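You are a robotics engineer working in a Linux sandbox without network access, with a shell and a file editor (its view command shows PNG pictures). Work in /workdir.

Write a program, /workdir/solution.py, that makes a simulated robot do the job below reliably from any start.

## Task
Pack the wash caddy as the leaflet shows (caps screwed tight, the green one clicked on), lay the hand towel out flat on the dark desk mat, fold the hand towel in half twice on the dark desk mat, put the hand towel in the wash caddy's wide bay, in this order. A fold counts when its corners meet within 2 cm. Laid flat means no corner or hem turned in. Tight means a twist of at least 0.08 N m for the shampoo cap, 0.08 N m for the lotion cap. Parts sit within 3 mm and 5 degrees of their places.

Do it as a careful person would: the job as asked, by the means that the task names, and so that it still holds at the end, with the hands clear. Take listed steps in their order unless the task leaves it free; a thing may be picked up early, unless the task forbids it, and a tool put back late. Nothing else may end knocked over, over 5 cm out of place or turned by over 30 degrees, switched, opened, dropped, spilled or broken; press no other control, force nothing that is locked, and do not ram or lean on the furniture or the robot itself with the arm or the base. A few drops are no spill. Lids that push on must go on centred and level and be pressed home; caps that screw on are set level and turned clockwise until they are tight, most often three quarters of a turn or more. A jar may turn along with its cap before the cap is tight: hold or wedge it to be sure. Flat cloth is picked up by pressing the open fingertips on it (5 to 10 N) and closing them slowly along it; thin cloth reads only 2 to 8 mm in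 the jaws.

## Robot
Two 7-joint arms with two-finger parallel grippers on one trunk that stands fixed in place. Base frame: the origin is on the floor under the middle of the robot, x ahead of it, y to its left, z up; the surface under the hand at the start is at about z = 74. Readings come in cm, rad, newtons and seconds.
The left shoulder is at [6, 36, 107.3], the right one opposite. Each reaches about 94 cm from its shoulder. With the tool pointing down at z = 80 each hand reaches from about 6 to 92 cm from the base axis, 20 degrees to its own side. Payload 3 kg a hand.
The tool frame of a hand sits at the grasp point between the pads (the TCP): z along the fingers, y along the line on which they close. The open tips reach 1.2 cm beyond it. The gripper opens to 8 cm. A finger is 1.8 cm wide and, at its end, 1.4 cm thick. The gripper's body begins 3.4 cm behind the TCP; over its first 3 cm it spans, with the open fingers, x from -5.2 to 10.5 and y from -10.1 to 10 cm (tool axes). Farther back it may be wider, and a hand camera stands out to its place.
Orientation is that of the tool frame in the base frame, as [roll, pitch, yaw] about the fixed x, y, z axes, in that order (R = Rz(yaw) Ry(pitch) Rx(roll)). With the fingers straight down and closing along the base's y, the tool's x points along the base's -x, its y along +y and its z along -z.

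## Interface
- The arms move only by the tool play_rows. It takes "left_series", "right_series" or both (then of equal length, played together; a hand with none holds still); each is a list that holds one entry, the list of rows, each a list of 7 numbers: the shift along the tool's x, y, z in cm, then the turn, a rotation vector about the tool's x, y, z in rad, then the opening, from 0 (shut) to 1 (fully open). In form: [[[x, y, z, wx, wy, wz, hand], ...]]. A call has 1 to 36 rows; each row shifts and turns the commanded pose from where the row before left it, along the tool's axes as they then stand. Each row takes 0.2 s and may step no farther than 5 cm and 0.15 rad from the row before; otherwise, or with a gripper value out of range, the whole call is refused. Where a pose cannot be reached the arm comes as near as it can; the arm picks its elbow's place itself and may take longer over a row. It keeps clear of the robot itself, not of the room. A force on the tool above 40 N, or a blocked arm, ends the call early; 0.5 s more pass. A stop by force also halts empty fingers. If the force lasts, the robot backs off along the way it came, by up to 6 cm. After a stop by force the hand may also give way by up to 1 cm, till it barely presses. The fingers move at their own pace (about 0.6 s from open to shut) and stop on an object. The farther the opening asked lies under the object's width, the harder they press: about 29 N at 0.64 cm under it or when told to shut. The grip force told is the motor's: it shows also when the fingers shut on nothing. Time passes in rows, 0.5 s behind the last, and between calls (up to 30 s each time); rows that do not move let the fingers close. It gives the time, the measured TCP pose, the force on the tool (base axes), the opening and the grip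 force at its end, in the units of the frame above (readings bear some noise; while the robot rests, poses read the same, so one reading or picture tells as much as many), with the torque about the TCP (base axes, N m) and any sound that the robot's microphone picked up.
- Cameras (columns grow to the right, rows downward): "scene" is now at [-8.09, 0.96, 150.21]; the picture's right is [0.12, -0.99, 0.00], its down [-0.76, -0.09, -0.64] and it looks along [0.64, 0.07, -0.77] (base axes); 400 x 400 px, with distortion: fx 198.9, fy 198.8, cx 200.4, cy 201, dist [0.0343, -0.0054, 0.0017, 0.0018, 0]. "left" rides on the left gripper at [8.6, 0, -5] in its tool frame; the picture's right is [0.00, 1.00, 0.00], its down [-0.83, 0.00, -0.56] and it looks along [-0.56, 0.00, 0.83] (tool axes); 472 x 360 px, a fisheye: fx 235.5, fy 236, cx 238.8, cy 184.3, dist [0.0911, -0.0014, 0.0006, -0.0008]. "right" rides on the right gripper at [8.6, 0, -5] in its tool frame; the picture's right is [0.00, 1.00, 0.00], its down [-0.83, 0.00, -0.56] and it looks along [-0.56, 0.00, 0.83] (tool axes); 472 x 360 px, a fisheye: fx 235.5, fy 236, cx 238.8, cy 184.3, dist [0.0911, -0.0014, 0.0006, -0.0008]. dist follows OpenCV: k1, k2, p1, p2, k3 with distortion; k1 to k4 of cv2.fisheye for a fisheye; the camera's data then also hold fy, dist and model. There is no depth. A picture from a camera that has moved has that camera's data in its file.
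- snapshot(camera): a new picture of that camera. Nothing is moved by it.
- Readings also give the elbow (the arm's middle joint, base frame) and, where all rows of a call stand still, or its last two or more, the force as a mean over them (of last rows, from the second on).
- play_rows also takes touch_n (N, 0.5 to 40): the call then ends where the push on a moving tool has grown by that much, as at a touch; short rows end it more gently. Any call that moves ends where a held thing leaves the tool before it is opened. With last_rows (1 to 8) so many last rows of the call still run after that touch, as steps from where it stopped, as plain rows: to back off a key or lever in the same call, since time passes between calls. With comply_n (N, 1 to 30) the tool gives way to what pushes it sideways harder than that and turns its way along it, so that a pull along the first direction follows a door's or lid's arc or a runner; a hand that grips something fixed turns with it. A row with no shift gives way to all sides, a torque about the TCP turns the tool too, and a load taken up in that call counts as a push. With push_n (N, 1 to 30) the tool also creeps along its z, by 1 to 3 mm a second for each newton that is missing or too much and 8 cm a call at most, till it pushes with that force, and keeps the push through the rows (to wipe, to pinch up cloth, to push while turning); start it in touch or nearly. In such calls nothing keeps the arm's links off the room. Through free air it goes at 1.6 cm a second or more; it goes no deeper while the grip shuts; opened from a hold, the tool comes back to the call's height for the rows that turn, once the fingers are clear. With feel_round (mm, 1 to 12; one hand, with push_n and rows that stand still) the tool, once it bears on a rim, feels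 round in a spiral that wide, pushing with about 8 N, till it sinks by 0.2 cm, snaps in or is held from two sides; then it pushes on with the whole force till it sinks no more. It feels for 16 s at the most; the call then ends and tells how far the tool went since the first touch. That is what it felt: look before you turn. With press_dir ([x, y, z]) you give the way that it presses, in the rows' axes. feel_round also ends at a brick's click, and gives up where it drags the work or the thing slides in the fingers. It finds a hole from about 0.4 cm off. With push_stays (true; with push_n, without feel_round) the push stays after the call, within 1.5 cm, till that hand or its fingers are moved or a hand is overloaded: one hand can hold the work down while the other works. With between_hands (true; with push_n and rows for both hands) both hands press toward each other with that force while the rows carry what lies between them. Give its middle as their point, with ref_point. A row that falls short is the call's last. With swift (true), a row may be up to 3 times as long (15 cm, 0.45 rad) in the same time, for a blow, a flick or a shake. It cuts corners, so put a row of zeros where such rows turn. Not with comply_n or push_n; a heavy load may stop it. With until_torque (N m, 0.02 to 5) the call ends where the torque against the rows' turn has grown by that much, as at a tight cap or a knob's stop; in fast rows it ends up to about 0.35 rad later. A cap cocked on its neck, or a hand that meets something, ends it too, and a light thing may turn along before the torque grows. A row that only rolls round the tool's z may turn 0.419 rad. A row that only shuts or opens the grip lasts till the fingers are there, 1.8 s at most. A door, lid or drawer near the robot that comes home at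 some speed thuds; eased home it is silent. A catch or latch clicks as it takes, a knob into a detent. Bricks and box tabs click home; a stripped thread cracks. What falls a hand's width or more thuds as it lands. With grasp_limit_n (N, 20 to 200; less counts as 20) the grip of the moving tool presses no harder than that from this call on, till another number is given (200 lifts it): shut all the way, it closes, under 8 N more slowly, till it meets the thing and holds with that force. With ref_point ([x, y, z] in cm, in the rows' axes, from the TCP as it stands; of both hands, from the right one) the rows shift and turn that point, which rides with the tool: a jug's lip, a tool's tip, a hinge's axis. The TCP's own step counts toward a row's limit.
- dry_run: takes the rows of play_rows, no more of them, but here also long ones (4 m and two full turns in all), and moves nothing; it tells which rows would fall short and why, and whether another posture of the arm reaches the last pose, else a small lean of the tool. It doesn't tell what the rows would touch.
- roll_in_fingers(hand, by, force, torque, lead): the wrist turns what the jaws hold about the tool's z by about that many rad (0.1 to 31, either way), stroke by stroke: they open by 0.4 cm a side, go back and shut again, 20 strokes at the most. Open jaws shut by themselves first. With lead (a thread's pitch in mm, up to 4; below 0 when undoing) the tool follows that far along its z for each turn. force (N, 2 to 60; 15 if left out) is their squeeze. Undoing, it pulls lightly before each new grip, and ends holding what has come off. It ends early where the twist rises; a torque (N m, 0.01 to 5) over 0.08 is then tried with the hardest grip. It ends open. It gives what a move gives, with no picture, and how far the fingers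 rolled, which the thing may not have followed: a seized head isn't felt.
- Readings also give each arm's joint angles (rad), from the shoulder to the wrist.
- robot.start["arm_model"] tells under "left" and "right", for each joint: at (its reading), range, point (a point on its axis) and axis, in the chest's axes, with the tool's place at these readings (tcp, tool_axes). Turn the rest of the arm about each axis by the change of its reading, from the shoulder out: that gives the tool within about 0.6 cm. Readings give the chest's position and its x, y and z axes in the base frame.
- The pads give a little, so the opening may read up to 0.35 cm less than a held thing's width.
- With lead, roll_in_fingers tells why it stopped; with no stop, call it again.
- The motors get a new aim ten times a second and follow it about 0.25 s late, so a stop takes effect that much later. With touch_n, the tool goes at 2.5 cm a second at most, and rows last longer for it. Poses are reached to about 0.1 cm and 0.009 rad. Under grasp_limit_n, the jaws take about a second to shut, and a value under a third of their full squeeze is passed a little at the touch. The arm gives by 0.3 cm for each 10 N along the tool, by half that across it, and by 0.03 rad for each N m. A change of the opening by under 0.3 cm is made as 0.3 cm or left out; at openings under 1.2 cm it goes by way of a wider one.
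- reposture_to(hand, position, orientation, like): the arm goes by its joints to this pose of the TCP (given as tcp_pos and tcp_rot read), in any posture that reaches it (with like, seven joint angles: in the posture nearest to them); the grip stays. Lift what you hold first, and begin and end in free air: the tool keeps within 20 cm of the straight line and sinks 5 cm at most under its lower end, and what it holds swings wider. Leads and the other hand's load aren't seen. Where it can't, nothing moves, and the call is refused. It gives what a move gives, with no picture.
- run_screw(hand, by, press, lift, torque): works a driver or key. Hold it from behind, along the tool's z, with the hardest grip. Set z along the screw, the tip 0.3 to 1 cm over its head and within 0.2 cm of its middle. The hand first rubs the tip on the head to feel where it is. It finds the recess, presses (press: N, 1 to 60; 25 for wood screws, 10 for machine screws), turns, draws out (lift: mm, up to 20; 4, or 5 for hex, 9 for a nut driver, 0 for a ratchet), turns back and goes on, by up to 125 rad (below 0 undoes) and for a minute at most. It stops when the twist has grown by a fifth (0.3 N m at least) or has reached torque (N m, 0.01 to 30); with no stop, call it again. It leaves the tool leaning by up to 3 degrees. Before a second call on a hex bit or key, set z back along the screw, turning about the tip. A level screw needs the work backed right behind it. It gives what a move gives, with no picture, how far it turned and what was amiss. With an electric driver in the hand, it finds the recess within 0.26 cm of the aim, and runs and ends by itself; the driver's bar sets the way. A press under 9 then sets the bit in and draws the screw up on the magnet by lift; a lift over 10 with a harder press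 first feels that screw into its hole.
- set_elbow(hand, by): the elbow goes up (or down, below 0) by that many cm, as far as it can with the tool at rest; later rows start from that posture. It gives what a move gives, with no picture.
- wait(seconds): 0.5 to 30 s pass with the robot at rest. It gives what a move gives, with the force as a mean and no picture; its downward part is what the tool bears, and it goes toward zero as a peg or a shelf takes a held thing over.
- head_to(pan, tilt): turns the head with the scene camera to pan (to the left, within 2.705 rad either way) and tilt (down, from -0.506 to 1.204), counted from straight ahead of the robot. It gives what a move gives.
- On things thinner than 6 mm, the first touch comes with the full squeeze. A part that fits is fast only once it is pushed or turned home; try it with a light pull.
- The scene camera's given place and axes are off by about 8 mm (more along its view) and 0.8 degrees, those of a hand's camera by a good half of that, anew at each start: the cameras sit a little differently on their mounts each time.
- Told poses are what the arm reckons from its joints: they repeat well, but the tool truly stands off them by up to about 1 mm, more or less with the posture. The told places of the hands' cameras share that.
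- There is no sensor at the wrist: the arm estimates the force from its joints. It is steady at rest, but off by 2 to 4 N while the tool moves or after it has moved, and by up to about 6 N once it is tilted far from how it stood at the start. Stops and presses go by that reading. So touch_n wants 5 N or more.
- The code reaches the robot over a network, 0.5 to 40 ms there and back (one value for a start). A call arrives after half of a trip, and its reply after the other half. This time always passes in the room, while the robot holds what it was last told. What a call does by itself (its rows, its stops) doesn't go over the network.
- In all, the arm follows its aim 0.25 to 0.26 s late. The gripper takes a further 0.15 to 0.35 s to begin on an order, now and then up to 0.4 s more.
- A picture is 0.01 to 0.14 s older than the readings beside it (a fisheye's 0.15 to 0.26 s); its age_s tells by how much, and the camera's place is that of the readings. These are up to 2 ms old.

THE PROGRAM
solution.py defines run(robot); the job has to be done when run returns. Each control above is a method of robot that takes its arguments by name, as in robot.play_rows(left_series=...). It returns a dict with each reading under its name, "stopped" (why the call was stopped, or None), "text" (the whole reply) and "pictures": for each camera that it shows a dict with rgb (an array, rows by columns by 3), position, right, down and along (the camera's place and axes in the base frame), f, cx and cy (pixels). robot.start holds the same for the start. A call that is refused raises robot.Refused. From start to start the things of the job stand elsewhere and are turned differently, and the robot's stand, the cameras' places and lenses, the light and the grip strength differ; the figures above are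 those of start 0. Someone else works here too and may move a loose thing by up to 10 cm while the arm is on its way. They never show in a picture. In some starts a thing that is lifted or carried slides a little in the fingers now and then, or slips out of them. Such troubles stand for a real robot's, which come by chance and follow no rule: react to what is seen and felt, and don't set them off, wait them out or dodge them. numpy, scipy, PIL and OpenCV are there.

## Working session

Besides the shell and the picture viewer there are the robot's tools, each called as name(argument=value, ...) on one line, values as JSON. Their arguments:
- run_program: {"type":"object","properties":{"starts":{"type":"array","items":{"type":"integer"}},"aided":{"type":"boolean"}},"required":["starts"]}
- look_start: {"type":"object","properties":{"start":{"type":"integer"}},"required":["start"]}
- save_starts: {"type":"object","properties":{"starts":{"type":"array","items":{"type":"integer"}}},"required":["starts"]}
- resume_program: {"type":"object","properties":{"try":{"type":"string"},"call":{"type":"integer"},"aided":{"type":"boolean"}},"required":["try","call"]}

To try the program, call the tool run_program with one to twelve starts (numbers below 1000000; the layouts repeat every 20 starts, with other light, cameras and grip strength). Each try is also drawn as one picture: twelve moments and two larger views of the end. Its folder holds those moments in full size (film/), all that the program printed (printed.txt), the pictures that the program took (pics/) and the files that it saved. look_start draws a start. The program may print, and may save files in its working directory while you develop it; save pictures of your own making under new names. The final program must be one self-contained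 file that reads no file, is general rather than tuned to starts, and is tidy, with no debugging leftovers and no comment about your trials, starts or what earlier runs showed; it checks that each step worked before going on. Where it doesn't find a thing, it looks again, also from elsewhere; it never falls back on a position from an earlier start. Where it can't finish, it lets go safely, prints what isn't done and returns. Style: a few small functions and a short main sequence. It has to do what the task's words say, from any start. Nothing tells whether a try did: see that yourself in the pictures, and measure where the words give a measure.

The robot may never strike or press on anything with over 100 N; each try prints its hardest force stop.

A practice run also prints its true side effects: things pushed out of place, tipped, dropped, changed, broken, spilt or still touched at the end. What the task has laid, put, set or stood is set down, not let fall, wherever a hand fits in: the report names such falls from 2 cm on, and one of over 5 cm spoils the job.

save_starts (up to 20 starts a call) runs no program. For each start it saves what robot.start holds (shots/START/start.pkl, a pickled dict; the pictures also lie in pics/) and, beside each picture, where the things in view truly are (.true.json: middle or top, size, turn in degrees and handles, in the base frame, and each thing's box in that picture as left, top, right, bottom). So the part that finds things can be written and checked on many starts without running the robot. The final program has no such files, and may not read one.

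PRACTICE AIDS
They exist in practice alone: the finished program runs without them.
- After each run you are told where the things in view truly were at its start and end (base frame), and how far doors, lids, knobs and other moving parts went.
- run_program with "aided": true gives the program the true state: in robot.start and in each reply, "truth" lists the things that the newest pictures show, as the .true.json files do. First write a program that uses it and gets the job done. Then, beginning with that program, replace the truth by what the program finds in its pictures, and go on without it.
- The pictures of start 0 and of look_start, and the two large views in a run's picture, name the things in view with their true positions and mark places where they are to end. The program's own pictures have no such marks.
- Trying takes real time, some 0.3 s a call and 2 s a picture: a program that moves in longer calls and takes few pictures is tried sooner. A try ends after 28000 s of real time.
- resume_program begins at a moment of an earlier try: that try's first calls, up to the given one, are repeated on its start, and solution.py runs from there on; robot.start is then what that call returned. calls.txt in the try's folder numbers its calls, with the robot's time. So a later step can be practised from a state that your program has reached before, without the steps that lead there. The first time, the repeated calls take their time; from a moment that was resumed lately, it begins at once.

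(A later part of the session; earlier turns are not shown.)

run_program(starts=[180,181,183,184,185,186,187,191,192,193,195,199])

```text
start 180: the program ran to its end; ended at 682 s after 259 calls; force stops 0; side effects: none; picture: runs/050_start180/film.png
truly, at the start (base frame, cm): shampoo bottle middle [45.0, -27.8, 79.4], turned -90.0 degrees; lotion bottle middle [62.0, -27.8, 79.4], turned -90.0 degrees; mist bottle middle [53.5, -27.8, 80.2], turned -90.0 degrees; shampoo cap middle [53.5, -34.5, 75.4], turned -90.0 degrees; lotion cap middle [45.0, -34.5, 75.4], turned -90.0 degrees; mist cap middle [62.0, -34.5, 76.2], turned -90.0 degrees; hand towel middle [54.9, 31.5, 76.6], its own corners [[47.3, 41.1, 74.3], [59.6, 38.6, 74.3], [69.5, 27.6, 74.6], [53.3, 38.6, 76.8]], 23% lying open; dark desk mat top [58.5, 9.0, 74.0], turned -90.0 degrees; wash caddy's wide bay top [53.5, -2.4, 74.6], turned -90.0 degrees; bottle tray middle [53.5, -31.0, 74.6], turned -90.0 degrees; wash caddy middle [53.5, -7.0, 76.3], turned -90.0 degrees; wash caddy leaflet middle [81.2, -4.0, 87.3], turned -86.0 degrees; socket bar switch middle [93.9, 34.8, 82.1], turned to -6.0 degrees (shut -6.0, open 6.0)
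truly, at the end (base frame, cm): shampoo bottle middle [61.7, -16.9, 79.6], turned -90.0 degrees; lotion bottle middle [53.4, -16.7, 79.6], turned -91.0 degrees; mist bottle middle [45.2, -16.7, 80.4], turned -90.0 degrees; shampoo cap middle [61.7, -16.9, 84.0], turned -154.0 degrees; lotion cap middle [53.4, -16.7, 84.0], turned -153.0 degrees; mist cap middle [45.2, -16.7, 84.9], turned -90.0 degrees; hand towel middle [52.5, -2.5, 75.8], its own corners [[43.2, -9.8, 75.9], [43.5, -9.4, 77.2], [43.7, -10.4, 74.9], [43.6, -10.1, 75.5]], 26% lying open; dark desk mat top [58.5, 9.0, 74.0], turned -90.0 degrees; wash caddy's wide bay top [53.5, -2.4, 74.6], turned -90.0 degrees; wash caddy middle [53.5, -7.0, 76.3], turned -90.0 degrees; bottle tray middle [53.5, -31.0, 74.6], turned -90.0 degrees; wash caddy leaflet middle [81.2, -4.0, 87.3], turned -86.0 degrees
truly, parts that move: socket bar switch turns from -6 (shut) to 6 (open) degrees: -6 at the start, -6 to -6 on the way, -6 at the end

start 181: the program ran to its end; ended at 693 s after 261 calls; force stops 0; side effects: none; picture: runs/050_start181/film.png
truly, at the start (base frame, cm): shampoo bottle middle [50.0, -42.8, 79.4], turned -90.0 degrees; lotion bottle middle [67.0, -42.8, 79.4], turned -90.0 degrees; mist bottle middle [58.5, -42.8, 80.2], turned -90.0 degrees; shampoo cap middle [58.5, -49.5, 75.4], turned -90.0 degrees; lotion cap middle [50.0, -49.5, 75.4], turned -90.0 degrees; mist cap middle [67.0, -49.5, 76.2], turned -90.0 degrees; hand towel middle [59.9, 16.5, 76.6], its own corners [[52.3, 26.1, 74.3], [64.6, 23.6, 74.3], [74.5, 12.6, 74.6], [58.3, 23.6, 76.8]], 23% lying open; dark desk mat top [63.5, -6.0, 74.0], turned -90.0 degrees; wash caddy's wide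 bay top [58.5, -17.4, 74.6], turned -90.0 degrees; wash caddy middle [58.5, -22.0, 76.3], turned -90.0 degrees; bottle tray middle [58.5, -46.0, 74.6], turned -90.0 degrees; socket bar switch middle [98.9, 19.8, 82.1], turned to -6.0 degrees (shut -6.0, open 6.0); wash caddy leaflet middle [86.7, -20.3, 87.3], turned -92.0 degrees
truly, at the end (base frame, cm): shampoo bottle middle [66.7, -31.8, 79.6], turned -91.0 degrees; lotion bottle middle [58.5, -31.7, 79.6], turned -92.0 degrees; mist bottle middle [50.4, -31.7, 80.4], turned -90.0 degrees; shampoo cap middle [66.7, -31.8, 84.0], turned -155.0 degrees; lotion cap middle [58.5, -31.7, 84.0], turned -155.0 degrees; mist cap middle [50.4, -31.7, 84.9], turned -90.0 degrees; hand towel middle [57.0, -17.3, 75.7], its own corners [[47.0, -24.3, 76.1], [48.4, -24.5, 76.8], [47.4, -24.1, 75.0], [47.4, -24.3, 75.6]], 26% lying open; dark desk mat top [63.5, -6.0, 74.0], turned -90.0 degrees; wash caddy's wide bay top [58.5, -17.4, 74.6], turned -90.0 degrees; wash caddy middle [58.5, -22.0, 76.3], turned -90.0 degrees; bottle tray middle [58.5, -46.0, 74.6], turned -90.0 degrees; wash caddy leaflet middle [86.7, -20.3, 87.3], turned -92.0 degrees
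truly, parts that move: socket bar switch turns from -6 (shut) to 6 (open) degrees: -6 at the start, -6 to -6 on the way, -6 at the end

start 183: the program ran to its end; ended at 680 s after 261 calls; force stops 1, the hardest at 40 N; side effects: none; picture: runs/050_start183/film.png
truly, at the start (base frame, cm): shampoo bottle middle [45.0, -47.8, 79.4], turned -90.0 degrees; lotion bottle middle [62.0, -47.8, 79.4], turned -90.0 degrees; mist bottle middle [53.5, -47.8, 80.2], turned -90.0 degrees; shampoo cap middle [53.5, -54.5, 75.4], turned -90.0 degrees; lotion cap middle [45.0, -54.5, 75.4], turned -90.0 degrees; mist cap middle [62.0, -54.5, 76.2], turned -90.0 degrees; hand towel middle [54.9, 11.5, 76.6], its own corners [[47.3, 21.1, 74.3], [59.6, 18.6, 74.3], [69.5, 7.6, 74.6], [53.3, 18.6, 76.8]], 23% lying open; dark desk mat top [58.5, -11.0, 74.0], turned -90.0 degrees; wash caddy's wide bay top [53.5, -22.4, 74.6], turned -90.0 degrees; wash caddy middle [53.5, -27.0, 76.3], turned -90.0 degrees; bottle tray middle [53.5, -51.0, 74.6], turned -90.0 degrees; wash caddy leaflet middle [82.9, -26.4, 87.3], turned -93.0 degrees
truly, at the end (base frame, cm): shampoo bottle middle [61.7, -36.9, 79.6], turned -91.0 degrees; lotion bottle middle [53.4, -36.8, 79.6], turned -91.0 degrees; mist bottle middle [45.3, -36.7, 80.4], turned -90.0 degrees; shampoo cap middle [61.7, -36.9, 84.0], turned -154.0 degrees; lotion cap middle [53.4, -36.8, 84.0], turned -154.0 degrees; mist cap middle [45.3, -36.7, 84.9], turned -90.0 degrees; hand towel middle [52.5, -22.3, 75.8], its own corners [[43.1, -29.6, 76.0], [43.4, -29.5, 77.3], [43.7, -30.0, 74.9], [43.4, -29.9, 75.5]], 26% lying open; dark desk mat top [58.5, -11.0, 74.0], turned -90.0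 degrees; wash caddy's wide bay top [53.6, -22.5, 74.6], turned -90.0 degrees; wash caddy middle [53.5, -27.1, 76.3], turned -90.0 degrees; bottle tray middle [53.5, -51.0, 74.6], turned -90.0 degrees; wash caddy leaflet middle [82.9, -26.4, 87.3], turned -93.0 degrees
truly, parts that move: socket bar switch turns from -6 (shut) to 6 (open) degrees: -6 at the start, -6 to -6 on the way, -6 at the end

start 184: the program ran to its end; ended at 708 s after 272 calls; force stops 0; side effects: none; picture: runs/050_start184/film.png
truly, at the start (base frame, cm): shampoo bottle middle [40.0, -37.8, 79.4], turned -90.0 degrees; lotion bottle middle [57.0, -37.8, 79.4], turned -90.0 degrees; mist bottle middle [48.5, -37.8, 80.2], turned -90.0 degrees; shampoo cap middle [48.5, -44.5, 75.4], turned -90.0 degrees; lotion cap middle [40.0, -44.5, 75.4], turned -90.0 degrees; mist cap middle [57.0, -44.5, 76.2], turned -90.0 degrees; hand towel middle [49.9, 21.5, 76.6], its own corners [[42.3, 31.1, 74.3], [54.6, 28.6, 74.3], [64.5, 17.6, 74.6], [48.3, 28.6, 76.8]], 23% lying open; dark desk mat top [53.5, -1.0, 74.0], turned -90.0 degrees; wash caddy's wide bay top [48.5, -12.4, 74.6], turned -90.0 degrees; bottle tray middle [48.5, -41.0, 74.6], turned -90.0 degrees; wash caddy middle [48.5, -17.0, 76.3], turned -90.0 degrees; wash caddy leaflet middle [78.2, -13.7, 87.3], turned -99.0 degrees; socket bar switch middle [88.9, 24.8, 82.1], turned to -6.0 degrees (shut -6.0, open 6.0)
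truly, at the end (base frame, cm): shampoo bottle middle [56.6, -26.9, 79.6], turned -91.0 degrees; lotion bottle middle [48.3, -26.7, 79.6], turned -92.0 degrees; mist bottle middle [40.2, -26.6, 80.4], turned -90.0 degrees; shampoo cap middle [56.6, -26.9, 84.0], turned -154.0 degrees; lotion cap middle [48.3, -26.7, 84.0], turned -153.0 degrees; mist cap middle [40.2, -26.6, 84.9], turned -90.0 degrees; hand towel middle [47.3, -12.2, 75.8], its own corners [[37.6, -19.3, 75.9], [38.6, -19.5, 76.8], [38.4, -19.9, 75.0], [38.2, -19.6, 75.5]], 26% lying open; dark desk mat top [53.5, -1.0, 74.0], turned -90.0 degrees; wash caddy's wide bay top [48.5, -12.3, 74.6], turned -90.0 degrees; wash caddy middle [48.5, -16.9, 76.3], turned -90.0 degrees; bottle tray middle [48.5, -41.0, 74.6], turned -90.0 degrees; wash caddy leaflet middle [78.2, -13.7, 87.3], turned -99.0 degrees
truly, parts that move: socket bar switch turns from -6 (shut) to 6 (open) degrees: -6 at the start, -6 to -6 on the way, -6 at the end
trying again: ('cap', 'blue') has moved

start 185: the program ran to its end; ended at 1915 s after 724 calls; force stops 1, the hardest at 40 N; side effects: none; picture: runs/050_start185/film.png
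truly, at the start (base frame, cm): shampoo bottle middle [45.0, -32.8, 79.4], turned -90.0 degrees; lotion bottle middle [62.0, -32.8, 79.4], turned -90.0 degrees; mist bottle middle [53.5, -32.8, 80.2], turned -90.0 degrees; shampoo cap middle [53.5, -39.5, 75.4], turned -90.0 degrees; lotion cap middle [45.0, -39.5, 75.4], turned -90.0 degrees; mist cap middle [62.0, -39.5, 76.2], turned -90.0 degrees; hand towel middle [54.9, 26.5, 76.6], its own corners [[47.3, 36.1, 74.3], [59.6, 33.6, 74.3], [69.5, 22.6, 74.6], [53.3, 33.6, 76.8]], 23% lying open; dark desk mat top [58.5, 4.0, 74.0], turned -90.0 degrees; wash caddy's wide bay top [53.5, -7.4, 74.6], turned -90.0 degrees; wash caddy middle [53.5, -12.0, 76.3], turned -90.0 degrees; bottle tray middle [53.5, -36.0, 74.6], turned -90.0 degrees; wash caddy leaflet middle [81.5, -9.9, 87.3], turned -86.0 degrees; socket bar switch middle [93.9, 29.8, 82.1], turned to -6.0 degrees (shut -6.0, open 6.0)
truly, at the end (base frame, cm): shampoo bottle middle [61.6, -22.4, 79.6], turned -92.0 degrees; lotion bottle middle [53.4, -22.2, 79.6], turned -93.0 degrees; mist bottle middle [45.2, -22.0, 80.4], turned -92.0 degrees; shampoo cap middle [61.6, -22.4, 84.0], turned -168.0 degrees; lotion cap middle [53.4, -22.2, 84.0], turned -168.0 degrees; mist cap middle [45.2, -22.0, 84.9], turned -91.0 degrees; hand towel middle [53.0, -7.9, 75.8], its own corners [[43.9, -15.3, 76.0], [43.5, -14.7, 76.6], [44.0, -15.6, 74.9], [44.2, -15.3, 75.5]], 26% lying open; dark desk mat top [58.5, 4.0, 74.0], turned -90.0 degrees; wash caddy's wide bay top [53.7, -7.8, 74.6], turned -92.0 degrees; wash caddy middle [53.6, -12.4, 76.3], turned -92.0 degrees; bottle tray middle [53.5, -36.0, 74.6], turned -90.0 degrees; wash caddy leaflet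 middle [81.5, -9.9, 87.3], turned -86.0 degrees
truly, parts that move: socket bar switch turns from -6 (shut) to 6 (open) degrees: -6 at the start, -6 to -6 on the way, -6 at the end
trying again: ('cap', 'green') has moved
trying again: the folded towel is not neat
trying again: the folded towel is not neat
trying again: stopped in row 3 (left hand): the held thing left the tool; the commanded pose is now the measured one

start 186: the program ran to its end; ended at 991 s after 372 calls; force stops 1, the hardest at 40 N; side effects: none; picture: runs/050_start186/film.png
truly, at the start (base frame, cm): shampoo bottle middle [35.0, -47.8, 79.4], turned -90.0 degrees; lotion bottle middle [52.0, -47.8, 79.4], turned -90.0 degrees; mist bottle middle [43.5, -47.8, 80.2], turned -90.0 degrees; shampoo cap middle [43.5, -54.5, 75.4], turned -90.0 degrees; lotion cap middle [35.0, -54.5, 75.4], turned -90.0 degrees; mist cap middle [52.0, -54.5, 76.2], turned -90.0 degrees; hand towel middle [44.9, 11.5, 76.6], its own corners [[37.3, 21.1, 74.3], [49.6, 18.6, 74.3], [59.5, 7.6, 74.6], [43.3, 18.6, 76.8]], 23% lying open; dark desk mat top [48.5, -11.0, 74.0], turned -90.0 degrees; wash caddy's wide bay top [43.5, -22.4, 74.6], turned -90.0 degrees; wash caddy leaflet middle [71.5, -25.4, 87.3], turned -92.0 degrees; wash caddy middle [43.5, -27.0, 76.3], turned -90.0 degrees; bottle tray middle [43.5, -51.0, 74.6], turned -90.0 degrees
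truly, at the end (base frame, cm): shampoo bottle middle [51.6, -36.8, 79.6], turned -91.0 degrees; lotion bottle middle [43.5, -36.8, 79.6], turned -92.0 degrees; mist bottle middle [35.3, -36.7, 80.4], turned -90.0 degrees; shampoo cap middle [51.6, -36.8, 84.0], turned -154.0 degrees; lotion cap middle [43.5, -36.8, 84.0], turned -156.0 degrees; mist cap middle [35.3, -36.7, 84.9], turned -90.0 degrees; hand towel middle [42.8, -22.0, 75.8], its own corners [[33.1, -28.9, 76.0], [33.0, -28.7, 76.9], [34.0, -29.4, 74.9], [33.7, -29.1, 75.4]], 26% lying open; dark desk mat top [48.5, -11.0, 74.0], turned -90.0 degrees; wash caddy's wide bay top [43.5, -22.4, 74.6], turned -90.0 degrees; wash caddy middle [43.5, -27.0, 76.3], turned -90.0 degrees; bottle tray middle [43.5, -51.0, 74.6], turned -90.0 degrees; wash caddy leaflet middle [71.5, -25.4, 87.3], turned -92.0 degrees
truly, parts that move: socket bar switch turns from -6 (shut) to 6 (open) degrees: -6 at the start, -6 to -6 on the way, -6 at the end
trying again: stopped in row 2 (right hand): the held thing left the tool; the commanded pose is now the measured one

start 187: the program ran to its end; ended at 1060 s after 409 calls; force stops 0; side effects: none; picture: runs/050_start187/film.png
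truly, at the start (base frame, cm): shampoo bottle middle [40.0, -47.8, 79.4], turned -90.0 degrees; lotion bottle middle [57.0, -47.8, 79.4], turned -90.0 degrees; mist bottle middle [48.5, -47.8, 80.2], turned -90.0 degrees; shampoo cap middle [48.5, -54.5, 75.4], turned -90.0 degrees; lotion cap middle [40.0, -54.5, 75.4], turned -90.0 degrees; mist cap middle [57.0, -54.5, 76.2], turned -90.0 degrees; hand towel middle [49.9, 11.5, 76.6], its own corners [[42.3, 21.1, 74.3], [54.6, 18.6, 74.3], [64.5, 7.6, 74.6], [48.3, 18.6, 76.8]], 23% lying open; dark desk mat top [53.5, -11.0, 74.0], turned -90.0 degrees; wash caddy's wide bay top [48.5, -22.4, 74.6], turned -90.0 degrees; wash caddy middle [48.5, -27.0, 76.3], turned -90.0 degrees; bottle tray middle [48.5, -51.0, 74.6], turned -90.0 degrees; wash caddy leaflet middle [75.5, -28.0, 87.3], turned -90.0 degrees
truly, at the end (base frame, cm): shampoo bottle middle [56.7, -36.9, 79.6], turned -93.0 degrees; lotion bottle middle [48.5, -36.8, 79.6], turned -92.0 degrees; mist bottle middle [40.3, -36.9, 80.4], turned -90.0 degrees; shampoo cap middle [56.7, -36.9, 84.0], turned 64.0 degrees; lotion cap middle [48.5, -36.8, 84.0], turned -156.0 degrees; mist cap middle [40.3, -36.9, 84.9], turned -90.0 degrees; hand towel middle [48.3, -22.8, 75.8], its own corners [[38.3, -29.5, 75.9], [40.0, -30.1, 76.8], [39.3, -30.2, 75.1], [39.3, -30.0, 75.7]], 26% lying open; dark desk mat top [53.5, -11.0, 74.0], turned -90.0 degrees; wash caddy's wide bay top [48.5, -22.4, 74.6], turned -90.0 degrees; wash caddy middle [48.5, -27.0, 76.3], turned -90.0 degrees; bottle tray middle [48.5, -51.0, 74.6], turned -90.0 degrees; wash caddy leaflet middle [75.5, -28.0, 87.3], turned -90.0 degrees
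truly, parts that move: socket bar switch turns from -6 (shut) to 6 (open) degrees: -6 at the start, -6 to -6 on the way, -6 at the end
trying again: stopped in row 3 (left hand): the held thing left the tool; the commanded pose is now the measured one
trying again: the pinch got too little or too much cloth
trying again: the pinch got too little or too much cloth
trying again: the pinch got too little or too much cloth
trying again: the pinch missed the lowest layer

start 191: the program ran to its end; ended at 1327 s after 527 calls; force stops 0; side effects: none; picture: runs/050_start191/film.png
truly, at the start (base frame, cm): shampoo bottle middle [40.0, -37.8, 79.4], turned -90.0 degrees; lotion bottle middle [57.0, -37.8, 79.4], turned -90.0 degrees; mist bottle middle [48.5, -37.8, 80.2], turned -90.0 degrees; shampoo cap middle [48.5, -44.5, 75.4], turned -90.0 degrees; lotion cap middle [40.0, -44.5, 75.4], turned -90.0 degrees; mist cap middle [57.0, -44.5, 76.2], turned -90.0 degrees; hand towel middle [49.9, 21.5, 76.6], its own corners [[42.3, 31.1, 74.3], [54.6, 28.6, 74.3], [64.5, 17.6, 74.6], [48.3, 28.6, 76.8]], 23% lying open; dark desk mat top [53.5, -1.0, 74.0], turned -90.0 degrees; wash caddy's wide bay top [48.5, -12.4, 74.6], turned -90.0 degrees; bottle tray middle [48.5, -41.0, 74.6], turned -90.0 degrees; wash caddy middle [48.5, -17.0, 76.3], turned -90.0 degrees; socket bar switch middle [88.9, 24.8, 82.1], turned to -6.0 degrees (shut -6.0, open 6.0); wash caddy leaflet middle [77.7, -14.3, 87.3], turned -93.0 degrees
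truly, at the end (base frame, cm): shampoo bottle middle [56.5, -27.1, 79.6], turned -93.0 degrees; lotion bottle middle [48.3, -27.0, 79.6], turned -91.0 degrees; mist bottle middle [40.2, -27.0, 80.4], turned -91.0 degrees; shampoo cap middle [56.5, -27.1, 84.0], turned -155.0 degrees; lotion cap middle [48.3, -27.0, 84.0], turned -154.0 degrees; mist cap middle [40.2, -27.0, 84.9], turned -151.0 degrees; hand towel middle [47.8, -12.5, 75.8], its own corners [[38.9, -19.8, 75.5], [38.8, -19.5, 74.9], [37.9, -19.3, 76.4], [37.8, -18.7, 75.9]], 25% lying open; dark desk mat top [53.5, -1.0, 74.0], turned -90.0 degrees; wash caddy's wide bay top [48.5, -12.6, 74.6], turned -91.0 degrees; wash caddy middle [48.4, -17.2, 76.3], turned -91.0 degrees; bottle tray middle [48.5, -41.0, 74.6], turned -90.0 degrees; wash caddy leaflet middle [77.7, -14.3, 87.3], turned -93.0 degrees
truly, parts that move: socket bar switch turns from -6 (shut) to 6 (open) degrees: -6 at the start, -6 to -6 on the way, -6 at the end
trying again: stopped in row 4 (right hand): the held thing left the tool; the commanded pose is now the measured one
trying again: stopped in row 6 (right hand): the held thing left the tool; the commanded pose is now the measured one
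trying again: ('bottle', 'pink') stood with its label away
trying again: ('bottle', 'pink') stood with its label away
trying again: ('cap', 'green') has moved
trying again: the folded towel is not neat
trying again: the pinch got too little or too much cloth

start 192: the program ran to its end; ended at 750 s after 281 calls; force stops 0; side effects: none; picture: runs/050_start192/film.png
truly, at the start (base frame, cm): shampoo bottle middle [40.0, -37.8, 79.4], turned -90.0 degrees; lotion bottle middle [57.0, -37.8, 79.4], turned -90.0 degrees; mist bottle middle [48.5, -37.8, 80.2], turned -90.0 degrees; shampoo cap middle [48.5, -44.5, 75.4], turned -90.0 degrees; lotion cap middle [40.0, -44.5, 75.4], turned -90.0 degrees; mist cap middle [57.0, -44.5, 76.2], turned -90.0 degrees; hand towel middle [49.9, 21.5, 76.6], its own corners [[42.3, 31.1, 74.3], [54.6, 28.6, 74.3], [64.5, 17.6, 74.6], [48.3, 28.6, 76.8]], 23% lying open; dark desk mat top [53.5, -1.0, 74.0], turned -90.0 degrees; wash caddy's wide bay top [48.5, -12.4, 74.6], turned -90.0 degrees; bottle tray middle [48.5, -41.0, 74.6], turned -90.0 degrees; wash caddy middle [48.5, -17.0, 76.3], turned -90.0 degrees; wash caddy leaflet middle [77.9, -14.7, 87.3], turned -93.0 degrees; socket bar switch middle [88.9, 24.8, 82.1], turned to -6.0 degrees (shut -6.0, open 6.0)
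truly, at the end (base frame, cm): shampoo bottle middle [56.7, -27.0, 79.6], turned -91.0 degrees; lotion bottle middle [48.4, -27.0, 79.6], turned -91.0 degrees; mist bottle middle [40.3, -27.0, 80.4], turned -91.0 degrees; shampoo cap middle [56.7, -27.0, 84.0], turned -147.0 degrees; lotion cap middle [48.4, -27.0, 84.0], turned -154.0 degrees; mist cap middle [40.3, -27.0, 84.9], turned -90.0 degrees; hand towel middle [47.3, -12.7, 75.8], its own corners [[37.0, -19.5, 76.0], [38.6, -20.0, 76.6], [37.6, -19.6, 74.9], [37.5, -18.9, 75.5]], 26% lying open; dark desk mat top [53.5, -1.0, 74.0], turned -90.0 degrees; wash caddy's wide bay top [48.6, -12.6, 74.6], turned -91.0 degrees; wash caddy middle [48.5, -17.2, 76.3], turned -91.0 degrees; bottle tray middle [48.5, -41.0, 74.6], turned -90.0 degrees; wash caddy leaflet middle [77.9, -14.7, 87.3], turned -93.0 degrees
truly, parts that move: socket bar switch turns from -6 (shut) to 6 (open) degrees: -6 at the start, -6 to -6 on the way, -6 at the end
trying again: ('cap', 'pink') has moved

start 193: the program ran to its end; ended at 788 s after 303 calls; force stops 0; side effects: none; picture: runs/050_start193/film.png
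truly, at the start (base frame, cm): shampoo bottle middle [35.0, -37.8, 79.4], turned -90.0 degrees; lotion bottle middle [52.0, -37.8, 79.4], turned -90.0 degrees; mist bottle middle [43.5, -37.8, 80.2], turned -90.0 degrees; shampoo cap middle [43.5, -44.5, 75.4], turned -90.0 degrees; lotion cap middle [35.0, -44.5, 75.4], turned -90.0 degrees; mist cap middle [52.0, -44.5, 76.2], turned -90.0 degrees; hand towel middle [44.9, 21.5, 76.6], its own corners [[37.3, 31.1, 74.3], [49.6, 28.6, 74.3], [59.5, 17.6, 74.6], [43.3, 28.6, 76.8]], 23% lying open; dark desk mat top [48.5, -1.0, 74.0], turned -90.0 degrees; wash caddy's wide bay top [43.5, -12.4, 74.6], turned -90.0 degrees; wash caddy middle [43.5, -17.0, 76.3], turned -90.0 degrees; bottle tray middle [43.5, -41.0, 74.6], turned -90.0 degrees; socket bar switch middle [83.9, 24.8, 82.1], turned to -6.0 degrees (shut -6.0, open 6.0); wash caddy leaflet middle [71.8, -15.1, 87.3], turned -84.0 degrees
truly, at the end (base frame, cm): shampoo bottle middle [51.7, -26.7, 79.6], turned -91.0 degrees; lotion bottle middle [43.5, -26.7, 79.6], turned -90.0 degrees; mist bottle middle [35.3, -26.7, 80.4], turned -90.0 degrees; shampoo cap middle [51.7, -26.7, 84.0], turned -155.0 degrees; lotion cap middle [43.5, -26.7, 84.0], turned -153.0 degrees; mist cap middle [35.3, -26.7, 84.9], turned -89.0 degrees; hand towel middle [42.9, -11.8, 75.8], its own corners [[34.6, -18.8, 76.6], [33.3, -18.3, 76.3], [33.8, -19.5, 75.5], [34.1, -19.6, 74.9]], 26% lying open; dark desk mat top [48.5, -1.0, 74.0], turned -90.0 degrees; wash caddy's wide bay top [43.5, -12.4, 74.6], turned -90.0 degrees; wash caddy middle [43.5, -17.0, 76.3], turned -90.0 degrees; bottle tray middle [43.5, -41.0, 74.6], turned -90.0 degrees; wash caddy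 leaflet middle [71.8, -15.1, 87.3], turned -84.0 degrees
truly, parts that move: socket bar switch turns from -6 (shut) to 6 (open) degrees: -6 at the start, -6 to -6 on the way, -6 at the end
trying again: the pinch missed the lowest layer

start 195: the program ran to its end; ended at 1454 s after 564 calls; force stops 0; side effects: none; picture: runs/050_start195/film.png
truly, at the start (base frame, cm): shampoo bottle middle [40.0, -37.8, 79.4], turned -90.0 degrees; lotion bottle middle [57.0, -37.8, 79.4], turned -90.0 degrees; mist bottle middle [48.5, -37.8, 80.2], turned -90.0 degrees; shampoo cap middle [48.5, -44.5, 75.4], turned -90.0 degrees; lotion cap middle [40.0, -44.5, 75.4], turned -90.0 degrees; mist cap middle [57.0, -44.5, 76.2], turned -90.0 degrees; hand towel middle [49.9, 21.5, 76.6], its own corners [[42.3, 31.1, 74.3], [54.6, 28.6, 74.3], [64.5, 17.6, 74.6], [48.3, 28.6, 76.8]], 23% lying open; dark desk mat top [53.5, -1.0, 74.0], turned -90.0 degrees; wash caddy's wide bay top [48.5, -12.4, 74.6], turned -90.0 degrees; wash caddy middle [48.5, -17.0, 76.3], turned -90.0 degrees; bottle tray middle [48.5, -41.0, 74.6], turned -90.0 degrees; wash caddy leaflet middle [77.5, -16.7, 87.3], turned -88.0 degrees; socket bar switch middle [88.9, 24.8, 82.1], turned to -6.0 degrees (shut -6.0, open 6.0)
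truly, at the end (base frame, cm): shampoo bottle middle [56.6, -26.9, 79.6], turned -91.0 degrees; lotion bottle middle [48.4, -26.8, 79.6], turned -91.0 degrees; mist bottle middle [40.2, -26.6, 80.4], turned -92.0 degrees; shampoo cap middle [56.6, -26.9, 84.0], turned -151.0 degrees; lotion cap middle [48.4, -26.8, 84.0], turned -154.0 degrees; mist cap middle [40.2, -26.6, 84.9], turned -104.0 degrees; hand towel middle [47.6, -12.5, 75.8], its own corners [[38.0, -19.7, 74.9], [38.3, -19.7, 75.9], [37.5, -18.9, 76.0], [38.7, -19.1, 76.7]], 25% lying open; dark desk mat top [53.5, -1.0, 74.0], turned -90.0 degrees; wash caddy's wide bay top [48.6, -12.4, 74.6], turned -91.0 degrees; wash caddy middle [48.6, -17.0, 76.3], turned -91.0 degrees; bottle tray middle [48.5, -41.0, 74.6], turned -90.0 degrees; wash caddy leaflet middle [77.5, -16.7, 87.3], turned -88.0 degrees
truly, parts that move: socket bar switch turns from -6 (shut) to 6 (open) degrees: -6 at the start, -6 to -6 on the way, -6 at the end
trying again: ('cap', 'pink') has moved
trying again: the pinch got too little or too much cloth
trying again: the folded towel is not neat
trying again: the pinch got too little or too much cloth

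start 199: the program ran to its end; ended at 1511 s after 568 calls; force stops 0; side effects: none; picture: runs/050_start199/film.png
truly, at the start (base frame, cm): shampoo bottle middle [50.0, -47.8, 79.4], turned -90.0 degrees; lotion bottle middle [67.0, -47.8, 79.4], turned -90.0 degrees; mist bottle middle [58.5, -47.8, 80.2], turned -90.0 degrees; shampoo cap middle [58.5, -54.5, 75.4], turned -90.0 degrees; lotion cap middle [50.0, -54.5, 75.4], turned -90.0 degrees; mist cap middle [67.0, -54.5, 76.2], turned -90.0 degrees; hand towel middle [59.9, 11.5, 76.6], its own corners [[52.3, 21.1, 74.3], [64.6, 18.6, 74.3], [74.5, 7.6, 74.6], [58.3, 18.6, 76.8]], 23% lying open; dark desk mat top [63.5, -11.0, 74.0], turned -90.0 degrees; wash caddy's wide bay top [58.5, -22.4, 74.6], turned -90.0 degrees; wash caddy middle [58.5, -27.0, 76.3], turned -90.0 degrees; bottle tray middle [58.5, -51.0, 74.6], turned -90.0 degrees; wash caddy leaflet middle [87.0, -24.2, 87.3], turned -83.0 degrees
truly, at the end (base frame, cm): shampoo bottle middle [66.7, -37.0, 79.6], turned -91.0 degrees; lotion bottle middle [58.5, -36.9, 79.6], turned -93.0 degrees; mist bottle middle [50.4, -36.9, 80.4], turned -90.0 degrees; shampoo cap middle [66.7, -37.0, 84.0], turned -155.0 degrees; lotion cap middle [58.5, -36.9, 84.0], turned -155.0 degrees; mist cap middle [50.4, -36.9, 84.9], turned -90.0 degrees; hand towel middle [56.6, -21.6, 75.9], its own corners [[48.5, -29.6, 75.5], [48.8, -29.2, 74.9], [48.5, -29.9, 76.6], [47.6, -29.1, 75.6]], 25% lying open; dark desk mat top [63.5, -11.0, 74.0], turned -90.0 degrees; wash caddy's wide bay top [58.6, -22.5, 74.6], turned -90.0 degrees; wash caddy middle [58.6, -27.1, 76.3], turned -90.0 degrees; bottle tray middle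 [58.5, -51.0, 74.6], turned -90.0 degrees; wash caddy leaflet middle [87.0, -24.2, 87.3], turned -83.0 degrees
truly, parts that move: socket bar switch turns from -6 (shut) to 6 (open) degrees: -6 at the start, -6 to -6 on the way, -6 at the end
trying again: the pinch got too little or too much cloth
trying again: the folded towel is not neat
trying again: the folded towel is not neat
```

```bash
cd /workdir; grep -n -E "roll_in" -A1 runs/050_start187/calls.txt runs/050_start180/calls.txt | cut -c1-300; cat dev/kitdo.py
```

```text
runs/050_start187/calls.txt:73:73 209.1 s roll_in_fingers
runs/050_start187/calls.txt-74-74 210.4 s play_rows
--
runs/050_start187/calls.txt:98:98 311.4 s roll_in_fingers
runs/050_start187/calls.txt-99-99 312.9 s play_rows
--
runs/050_start180/calls.txt:72:72 195.9 s roll_in_fingers
runs/050_start180/calls.txt-73-73 197.4 s play_rows
--
runs/050_start180/calls.txt:96:96 297.9 s roll_in_fingers
runs/050_start180/calls.txt-97-97 299.4 s play_rows
# ---------------------------------------------------------------- packing the kit

PACKING_ORDER = [("bottle", "pink"), ("bottle", "green"), ("bottle", "blue"), ("cap", "pink"), ("cap", "blue"), ("cap", "green")]
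WIDTH = {"bottle": 3.6, "cap": 2.9}
OFF_AXIS = {"bottle": 1.2, "cap": 0.4}  # a fallen thing is gripped this far above its axis
SELF_RIGHTING_TILTS = {"bottle": (0.1, 0.2), "cap": (0.2, 0.35, 0.5, 0.65, 0.75)}
OVER_KIT = TABLE + 13.5  # what passes at this height clears the tallest bottle
SURVEY_POSES = [(-4, -2, 23, 1.6), (-2, 0, 24, 0.0), (3, 3, 23, -1.3), (-5, 7, 18, -0.3), (-5, -7, 18, 0.3),
                (6, -3, 19, 1.7), (0, 0, 31, 0.8), (0, 0, 31, -0.7), (0, 0, 27, 2.2)]  # x, y, z, yaw about the kit


def find_with_head(rig, find):
    """What find makes of the scene camera's picture; it turns the head until there is something."""
    for pan in (None, 0.0, -0.5, 0.5):
        if pan is not None:
            rig.call("head_to", pan=pan, tilt=0.9)
        found = find(View(rig.picture("scene")))
        if found is not None:
            return found
    raise Trouble("the head camera finds nothing")


def route(hand, goal, height):
    """The way to the goal: up to height, across and down."""
    height = max(height, goal[2])
    here = hand.pose
    return [hand.eased(shifted(here, z=max(height - here[2], 0))), hand.eased(shifted(goal, z=height - goal[2])), hand.eased(goal)]


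def survey(hand, kit=None):
    """Finds the kit anew from several sides, and from further ones while a thing is missing.

    The first survey, with no kit yet, takes more views and also finds the camera's errors.
    """
    middle = kit["caddy"][:2] + [0, -8] if kit else find_with_head(hand.rig, kit_middle)
    views = []
    for x, y, z, yaw in SURVEY_POSES:
        views.append(hand.look(*route(hand, pose(middle + [x, y], TABLE + z, yaw, 0.25 * toward(yaw)), 0), opening=8))
        if len(views) < (3 if kit else 6):
            continue
        found = search_kit(views, middle, {})
        found = found and fit_kit(views, found, calibrate=not kit)
        if "caddy" in found and len(views) >= 6:
            found = with_fallen(views, middle, found)
        elif not all(stands(views, found, thing) for thing in PACKING_ORDER if "caddy" in found):
            continue
        missing = [thing for thing in ["caddy", *PACKING_ORDER] if thing not in found or support(views, found, [thing]) < 0.35]
        log('SURVEY', [round(support(views, found, [thing]), 2) for thing in found])
        if not missing:
            return found
    raise Trouble(f"cannot find {missing}")


def recheck(view, kit, things):
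    """Refines the things' places from a close view; they must not have moved."""
    fitted = fit_kit([view], kit)
    log('AIM', things, support([view], fitted, things), [(fitted[thing][:2] - kit[thing][:2]).round(2).tolist() for thing in things])
    if support([view], fitted, things) < 0.15:
        raise Trouble(f"{things[-1]} has moved")
    for thing in things:
        if norm(fitted[thing][:2] - kit[thing][:2]) < 0.3:
            kit[thing] = (kit[thing] + fitted[thing]) / 2


def hold(thing, place, yaw=0.0):
    """The pose in which the hand holds the thing when that stands at the place; a cap may be held at any yaw."""
    kind, colour = thing
    if kind == "bottle":
        yaw = wrap(place[3], np.pi / 2)
        return pose(place, place[2] + BOTTLE_HEIGHT[colour] - 3.0, yaw, 0.25 * toward(yaw))
    return pose(place, place[2] + 2.4, yaw, 0.25 * toward(yaw)) if colour == "green" else pose(place, place[2] + 1.7, yaw)


def obstacles(kit, but=None):
    """Points of what the hand must keep off: the kit but for one thing, and the leaflet, wall and table around it."""
    rim = level(np.vstack([np.linspace(a, b, 20) for a, b in combinations(product((-13.5, 13.5), (-4.7, 4.7)), 2)]), 4.1)
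    leaflet = [(18 + 0.36 * z, y, z) for y, z in product(range(-11, 12), range(26))]
    wall = list(product(range(-30, 30), [-35.5], range(0, 26, 2)))
    table = level(grid((0, -10), 35, 1.0), -0.3).reshape(-1, 3)
    room = placed(np.vstack([rim, leaflet, wall, table]), kit["caddy"])
    return np.vstack([room, *(placed(solid.points, kit[solid.thing]) for solid in SOLIDS if solid.thing != but)])


def has_room(p, points):
    """Whether the fingers, the hand's body and its camera can come down to pose p between these points."""
    x, y, z = ((points - p[:3]) @ tool_axes(p)).T
    fingers = (np.abs(x) < 1.1) & (np.abs(np.abs(y) - 3.4) < 0.9) & (z < TIP + 0.1)
    body = ((np.abs(x) < 3.5) & (np.abs(y) < 10.3)) | ((np.abs(x - 2.6) < 8.0) & (np.abs(y) < 3.5))
    return not np.any(fingers | (body & (z < -3.2)))


def grip_yaw(hand, kit, thing):
    """A yaw at which the hand has room round the standing thing; round a low cap it is slanted, to miss the tray's rim."""
    points = obstacles(kit, thing)
    first = 0.0 if kit[thing][2] > CADDY_RIM or thing[1] == "green" else 1.1
    grasps = (hold(thing, kit[thing], yaw) for yaw in (first, 1.1, 1.6, 0.6, 0.0, -0.5, 2.1, -1.1))
    return next((p[3] for p in grasps if hand.reaches(p) and has_room(p, points)), 1.1)


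def close_on(hand, thing, grasp, slack=0.35):
    if hand.touch(grasp, 8) > grasp[2] + 0.5:
        raise Trouble(f"something is in the way of {thing}")
    hand.grip(0)
    if abs(hand.gap - WIDTH[thing[0]]) > slack:
        raise Trouble(f"the grip missed {thing}")


def grip_part(hand, kit, thing):
    """Takes hold of an upright thing; gives the pose of the grip and the view from above it."""
    clearance = 7.0 if thing[0] == "bottle" else 6.0
    yaw = grip_yaw(hand, kit, thing)
    log('YAW', thing, yaw)
    hover = shifted(hold(thing, kit[thing], yaw), z=clearance)
    view = hand.look(*route(hand, hover, OVER_KIT + TIP), opening=WIDTH[thing[0]] + 2.6)
    recheck(view, kit, [thing])
    grasp = hold(thing, kit[thing], yaw)
    hand.go(hand.eased(shifted(grasp, z=clearance - 2)))
    close_on(hand, thing, grasp)
    return grasp, view


def ease_in(hand, goal, below):
    """Lowers what the hand holds toward the goal and coaxes it past a rim; tells whether the hand came below that height."""
    return hand.touch(goal) < below or hand.press(10, 6) < below or hand.press(8, 5, feel_round=3) < below


def insert_bottle(hand, kit, thing):
    seat = hold(thing, socket(kit, thing[1]))
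    hand.go(*route(hand, shifted(seat, z=5.5), OVER_KIT + seat[2] - CADDY_FLOOR))
    spy(hand, 'over socket', thing, seat)
    if not ease_in(hand, shifted(seat, z=-0.8), seat[2] + 2.5):
        raise Trouble(f"{thing} does not go into its socket")
    if hand.pose[2] > seat[2] + 0.3:
        hand.press(10, 8)


def slide_in_fingers(view, hand, thing, height):
    """How far a cap that was gripped this high above its rim has since slid down."""
    def seen(slide):
        return support([view], {thing: pose(hand.pose, hand.pose[2] - height - slide)}, [thing], 5)

    slides = np.arange(-0.3, 1.3, 0.05)
    scores = np.array([seen(slide) for slide in slides])
    log('SLIDE', np.median(slides[scores >= scores.max() - 0.03]), scores.round(1))
    return np.median(slides[scores >= scores.max() - 0.03])


def put_cap_on(hand, kit, thing):
    """Sets the cap level on its bottle's neck."""
    colour = thing[1]
    rim, neck = CADDY_FLOOR + CAP_HOME[colour], BOTTLE_HEIGHT[colour] - CAP_HOME[colour]
    home = hold(thing, pose(kit["bottle", colour], rim))
    view = hand.look(*route(hand, shifted(home, z=neck + 3.5), OVER_KIT + home[2] - rim))
    recheck(view, kit, ["caddy", ("bottle", colour)])
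    home[:3] = *kit["bottle", colour][:2], home[2] + slide_in_fingers(view, hand, thing, home[2] - rim)
    for offset in ((0, 0), (0.2, 0), (-0.2, 0)):
        hand.go(shifted(home, offset, neck + 0.7), step=2.0)
        spy(hand, 'over neck', thing, home)
        if ease_in(hand, shifted(home, offset, -1.0), home[2] + 1.1):
            break
    if not -0.7 < hand.pose[2] - home[2] < 1.1:
        raise Trouble(f"{thing} does not sit on its neck")


def screw_tight(hand):
    for _ in range(3):
        reply = hand.rig.call("roll_in_fingers", hand=hand.name, by=16, force=20, torque=0.15, lead=3)
        if "rose to the torque" in reply["text"]:
            return
        if "nothing" in reply["text"]:
            break
    raise Trouble("the cap did not come tight")


def square_up(hand, kit, colour):
    """Tightening twists the bottle in its socket; the flat pads turn it back."""
    grasp = shifted(hold(("bottle", colour), pose(hand.pose, CADDY_FLOOR, kit["caddy"][3])), z=1.1)
    hand.withdraw(grasp[2] + 5)
    hand.go(shifted(grasp, z=5), opening=6.2)
    if hand.touch(grasp, 8) < grasp[2] + 0.5:
        hand.grip(0)


@contextmanager
def lifted(hand, grasp):
    """Lifts the gripped thing; in case of trouble it is put back where it was."""
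    hand.go(shifted(grasp, z=1.5), step=1.0)
    try:
        yield
    except Trouble:
        if hand.holds and hand.gap > 2.5:
            hand.go(*route(hand, shifted(grasp, z=3), OVER_KIT + grasp[2] - TABLE))
            hand.touch(shifted(grasp, z=-0.5))
        raise


def in_bay(kit, height, yaw, lean):
    return pose(placed([2, 13.25, 0], kit["caddy"]), CADDY_FLOOR + height, yaw, lean * toward(yaw))


def put_down(hand, goal):
    """Carries the gripped thing to about that pose, lowers it until it rests and backs the hand off it."""
    high = OVER_KIT + 9
    hand.go(*route(hand, pose(goal, high, goal[3]), high), *(hand.eased(shifted(goal, z=by)) for by in (high - goal[2], 3)))
    hand.touch(hand.eased(shifted(goal, z=-1.5)))
    hand.grip(7)
    hand.go(hand.eased(shifted(hand.pose, 2 * goal[4:], 7)), step=2)


def fallen_grip(hand, kit, thing):
    """The plainest grip with room across a fallen thing, or None: its pose, height on the thing, side and pitch.

    With side 1 the camera is over the thing's top; the pitch leans the wrist toward the top.
    """
    points = obstacles(kit)
    heights = (7.3, 4.4, 1.8) if thing[0] == "bottle" else (CAP_HEIGHT[thing[1]] - 0.9,)
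    choices = product(heights, (1, -1), (0.1, 0.3, 0.6), (0, 0.2, -0.2, 0.35, -0.35), (0, 0.25, -0.25, 0.45, -0.45))
    for height, side, pitch, roll, skew in sorted(choices, key=lambda c: (c[:2] != (heights[0], 1)) / 2 + np.abs(c[2:]).sum()):
        point, topward = placed([0, 0, height], kit[thing]), toward(heading(kit[thing][4:]) + skew)
        yaw = np.mean(hand.yaws(point))
        grasp = pose(point, point[2], yaw + wrap(heading(-side * topward) - yaw), pitch * topward + roll * left_of(topward))
        grasp[:3] -= OFF_AXIS[thing[0]] * tool_axes(grasp)[:, 2]
        if hand.reaches(grasp) and has_room(grasp, points):
            return grasp, height, side, pitch


def raised_pose(hand, kit, thing, height, side, pitch):
    """Where the hand is to stand the gripped thing in the bay; if this grip can't, it lays it there for a better one."""
    kind, slant = thing[0], norm(kit[thing][4:]) - pitch
    points = obstacles(kit, thing)
    for tilt in SELF_RIGHTING_TILTS[kind]:
        lean = side * (slant - tilt)
        goal = in_bay(kit, height * np.cos(tilt) + WIDTH[kind] / 2 * np.sin(tilt) + OFF_AXIS[kind] * np.cos(lean), np.pi / 2, lean)
        if lean < 1.42 and has_room(goal, points) and hand.gap < WIDTH[kind] + 0.2:
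            return goal
    return in_bay(kit, WIDTH[kind] / 2 + OFF_AXIS[kind], 0.0, side * (slant - np.pi / 2))


def raise_fallen(hand, kit, thing):
    if not (grip := fallen_grip(hand, kit, thing)):
        raise Trouble(f"there is no room to grip the fallen {thing}")
    grasp, *manner = grip
    log('RAISE', grasp, manner)
    other = hand.rig.left
    other.go(*route(other, pose((45, kit["caddy"][1] + 75), TABLE + 32), 0))
    hover = np.r_[grasp[:3] - 7 * tool_axes(grasp)[:, 2], grasp[3:]]
    recheck(hand.look(*route(hand, hover, OVER_KIT + TIP), opening=5.5), kit, [thing])
    close_on(hand, thing, grasp, 0.8)
    with lifted(hand, grasp):
        log('GOAL', raised_pose(hand, kit, thing, *manner))
        put_down(hand, raised_pose(hand, kit, thing, *manner))


def turn_if_wrong(hand, kit, thing, view):
    """If the gripped thing stood the wrong way round, sets it down in the bay with a quarter turn."""
    if thing[0] == "bottle" and not shows_label(view, kit, thing):
        put_down(hand, in_bay(kit, BOTTLE_HEIGHT[thing[1]] - 3.0, np.pi / 2, 0.25))
        raise Trouble(f"{thing} stood with its label away")
    if thing[0] == "cap" and shows_hollow(view, kit, thing):
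        put_down(hand, in_bay(kit, 5.3, np.pi / 2, 1.25))
        raise Trouble(f"{thing} stood upside down")


def pack_part(hand, kit, thing):
    """Puts a bottle in its socket, or a cap on its bottle and makes it fast."""
    snaps, resting = hand.rig.snaps, kit[thing][2] > CADDY_RIM
    grasp, view = grip_part(hand, kit, thing)
    if resting:
        ease_in(hand, shifted(grasp, z=-2), grasp[2] - kit[thing][2] + CADDY_FLOOR + CAP_HOME[thing[1]] + 1.1)
    else:
        with lifted(hand, grasp):
            turn_if_wrong(hand, kit, thing, view)
            (insert_bottle if thing[0] == "bottle" else put_cap_on)(hand, kit, thing)
    if thing == ("cap", "green"):
        hand.press(30 if resting else 25, 12)
        if hand.rig.snaps == snaps and not resting:
            raise Trouble("the green cap did not click")
    elif thing[0] == "cap":
        screw_tight(hand)
        square_up(hand, kit, thing[1])


def next_part(hand, kit, loose):
    """What to pack next, or None; bottles go before caps, and of each those that are in the way go first."""
    todo = [thing for thing in PACKING_ORDER if thing in loose or not is_home(kit, thing)]

    def rank(thing):
        if kit[thing][1] > kit["caddy"][1] + 4:
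            return 0
        if has_fallen(kit[thing]):
            return 1 if fallen_grip(hand, kit, thing) else 4
        return 2 if thing[1] == "green" and norm(kit[thing][:2] - kit[todo[0]][:2]) < 7.5 else 3

    return min(todo, key=lambda thing: (thing[0] == "cap", rank(thing)), default=None)


def pack_caddy(rig):
    hand, loose = rig.right, {thing for thing in PACKING_ORDER if thing[0] == "cap"}
    kit = survey(hand)
    for _ in range(20):
        spy_kit(hand, kit)
        thing = next_part(hand, kit, loose)
        if thing is None:
            return kit
        try:
            if has_fallen(kit[thing]):
                raise_fallen(hand, kit, thing)
            else:
                pack_part(hand, kit, thing)
                loose.discard(thing)
        except Trouble as trouble:
            print("trying again:", trouble); log('TROUBLE', trouble)
        hand.withdraw(OVER_KIT + 3)
        kit = survey(hand, kit)
    raise Trouble(f"{thing} could not be packed")
```

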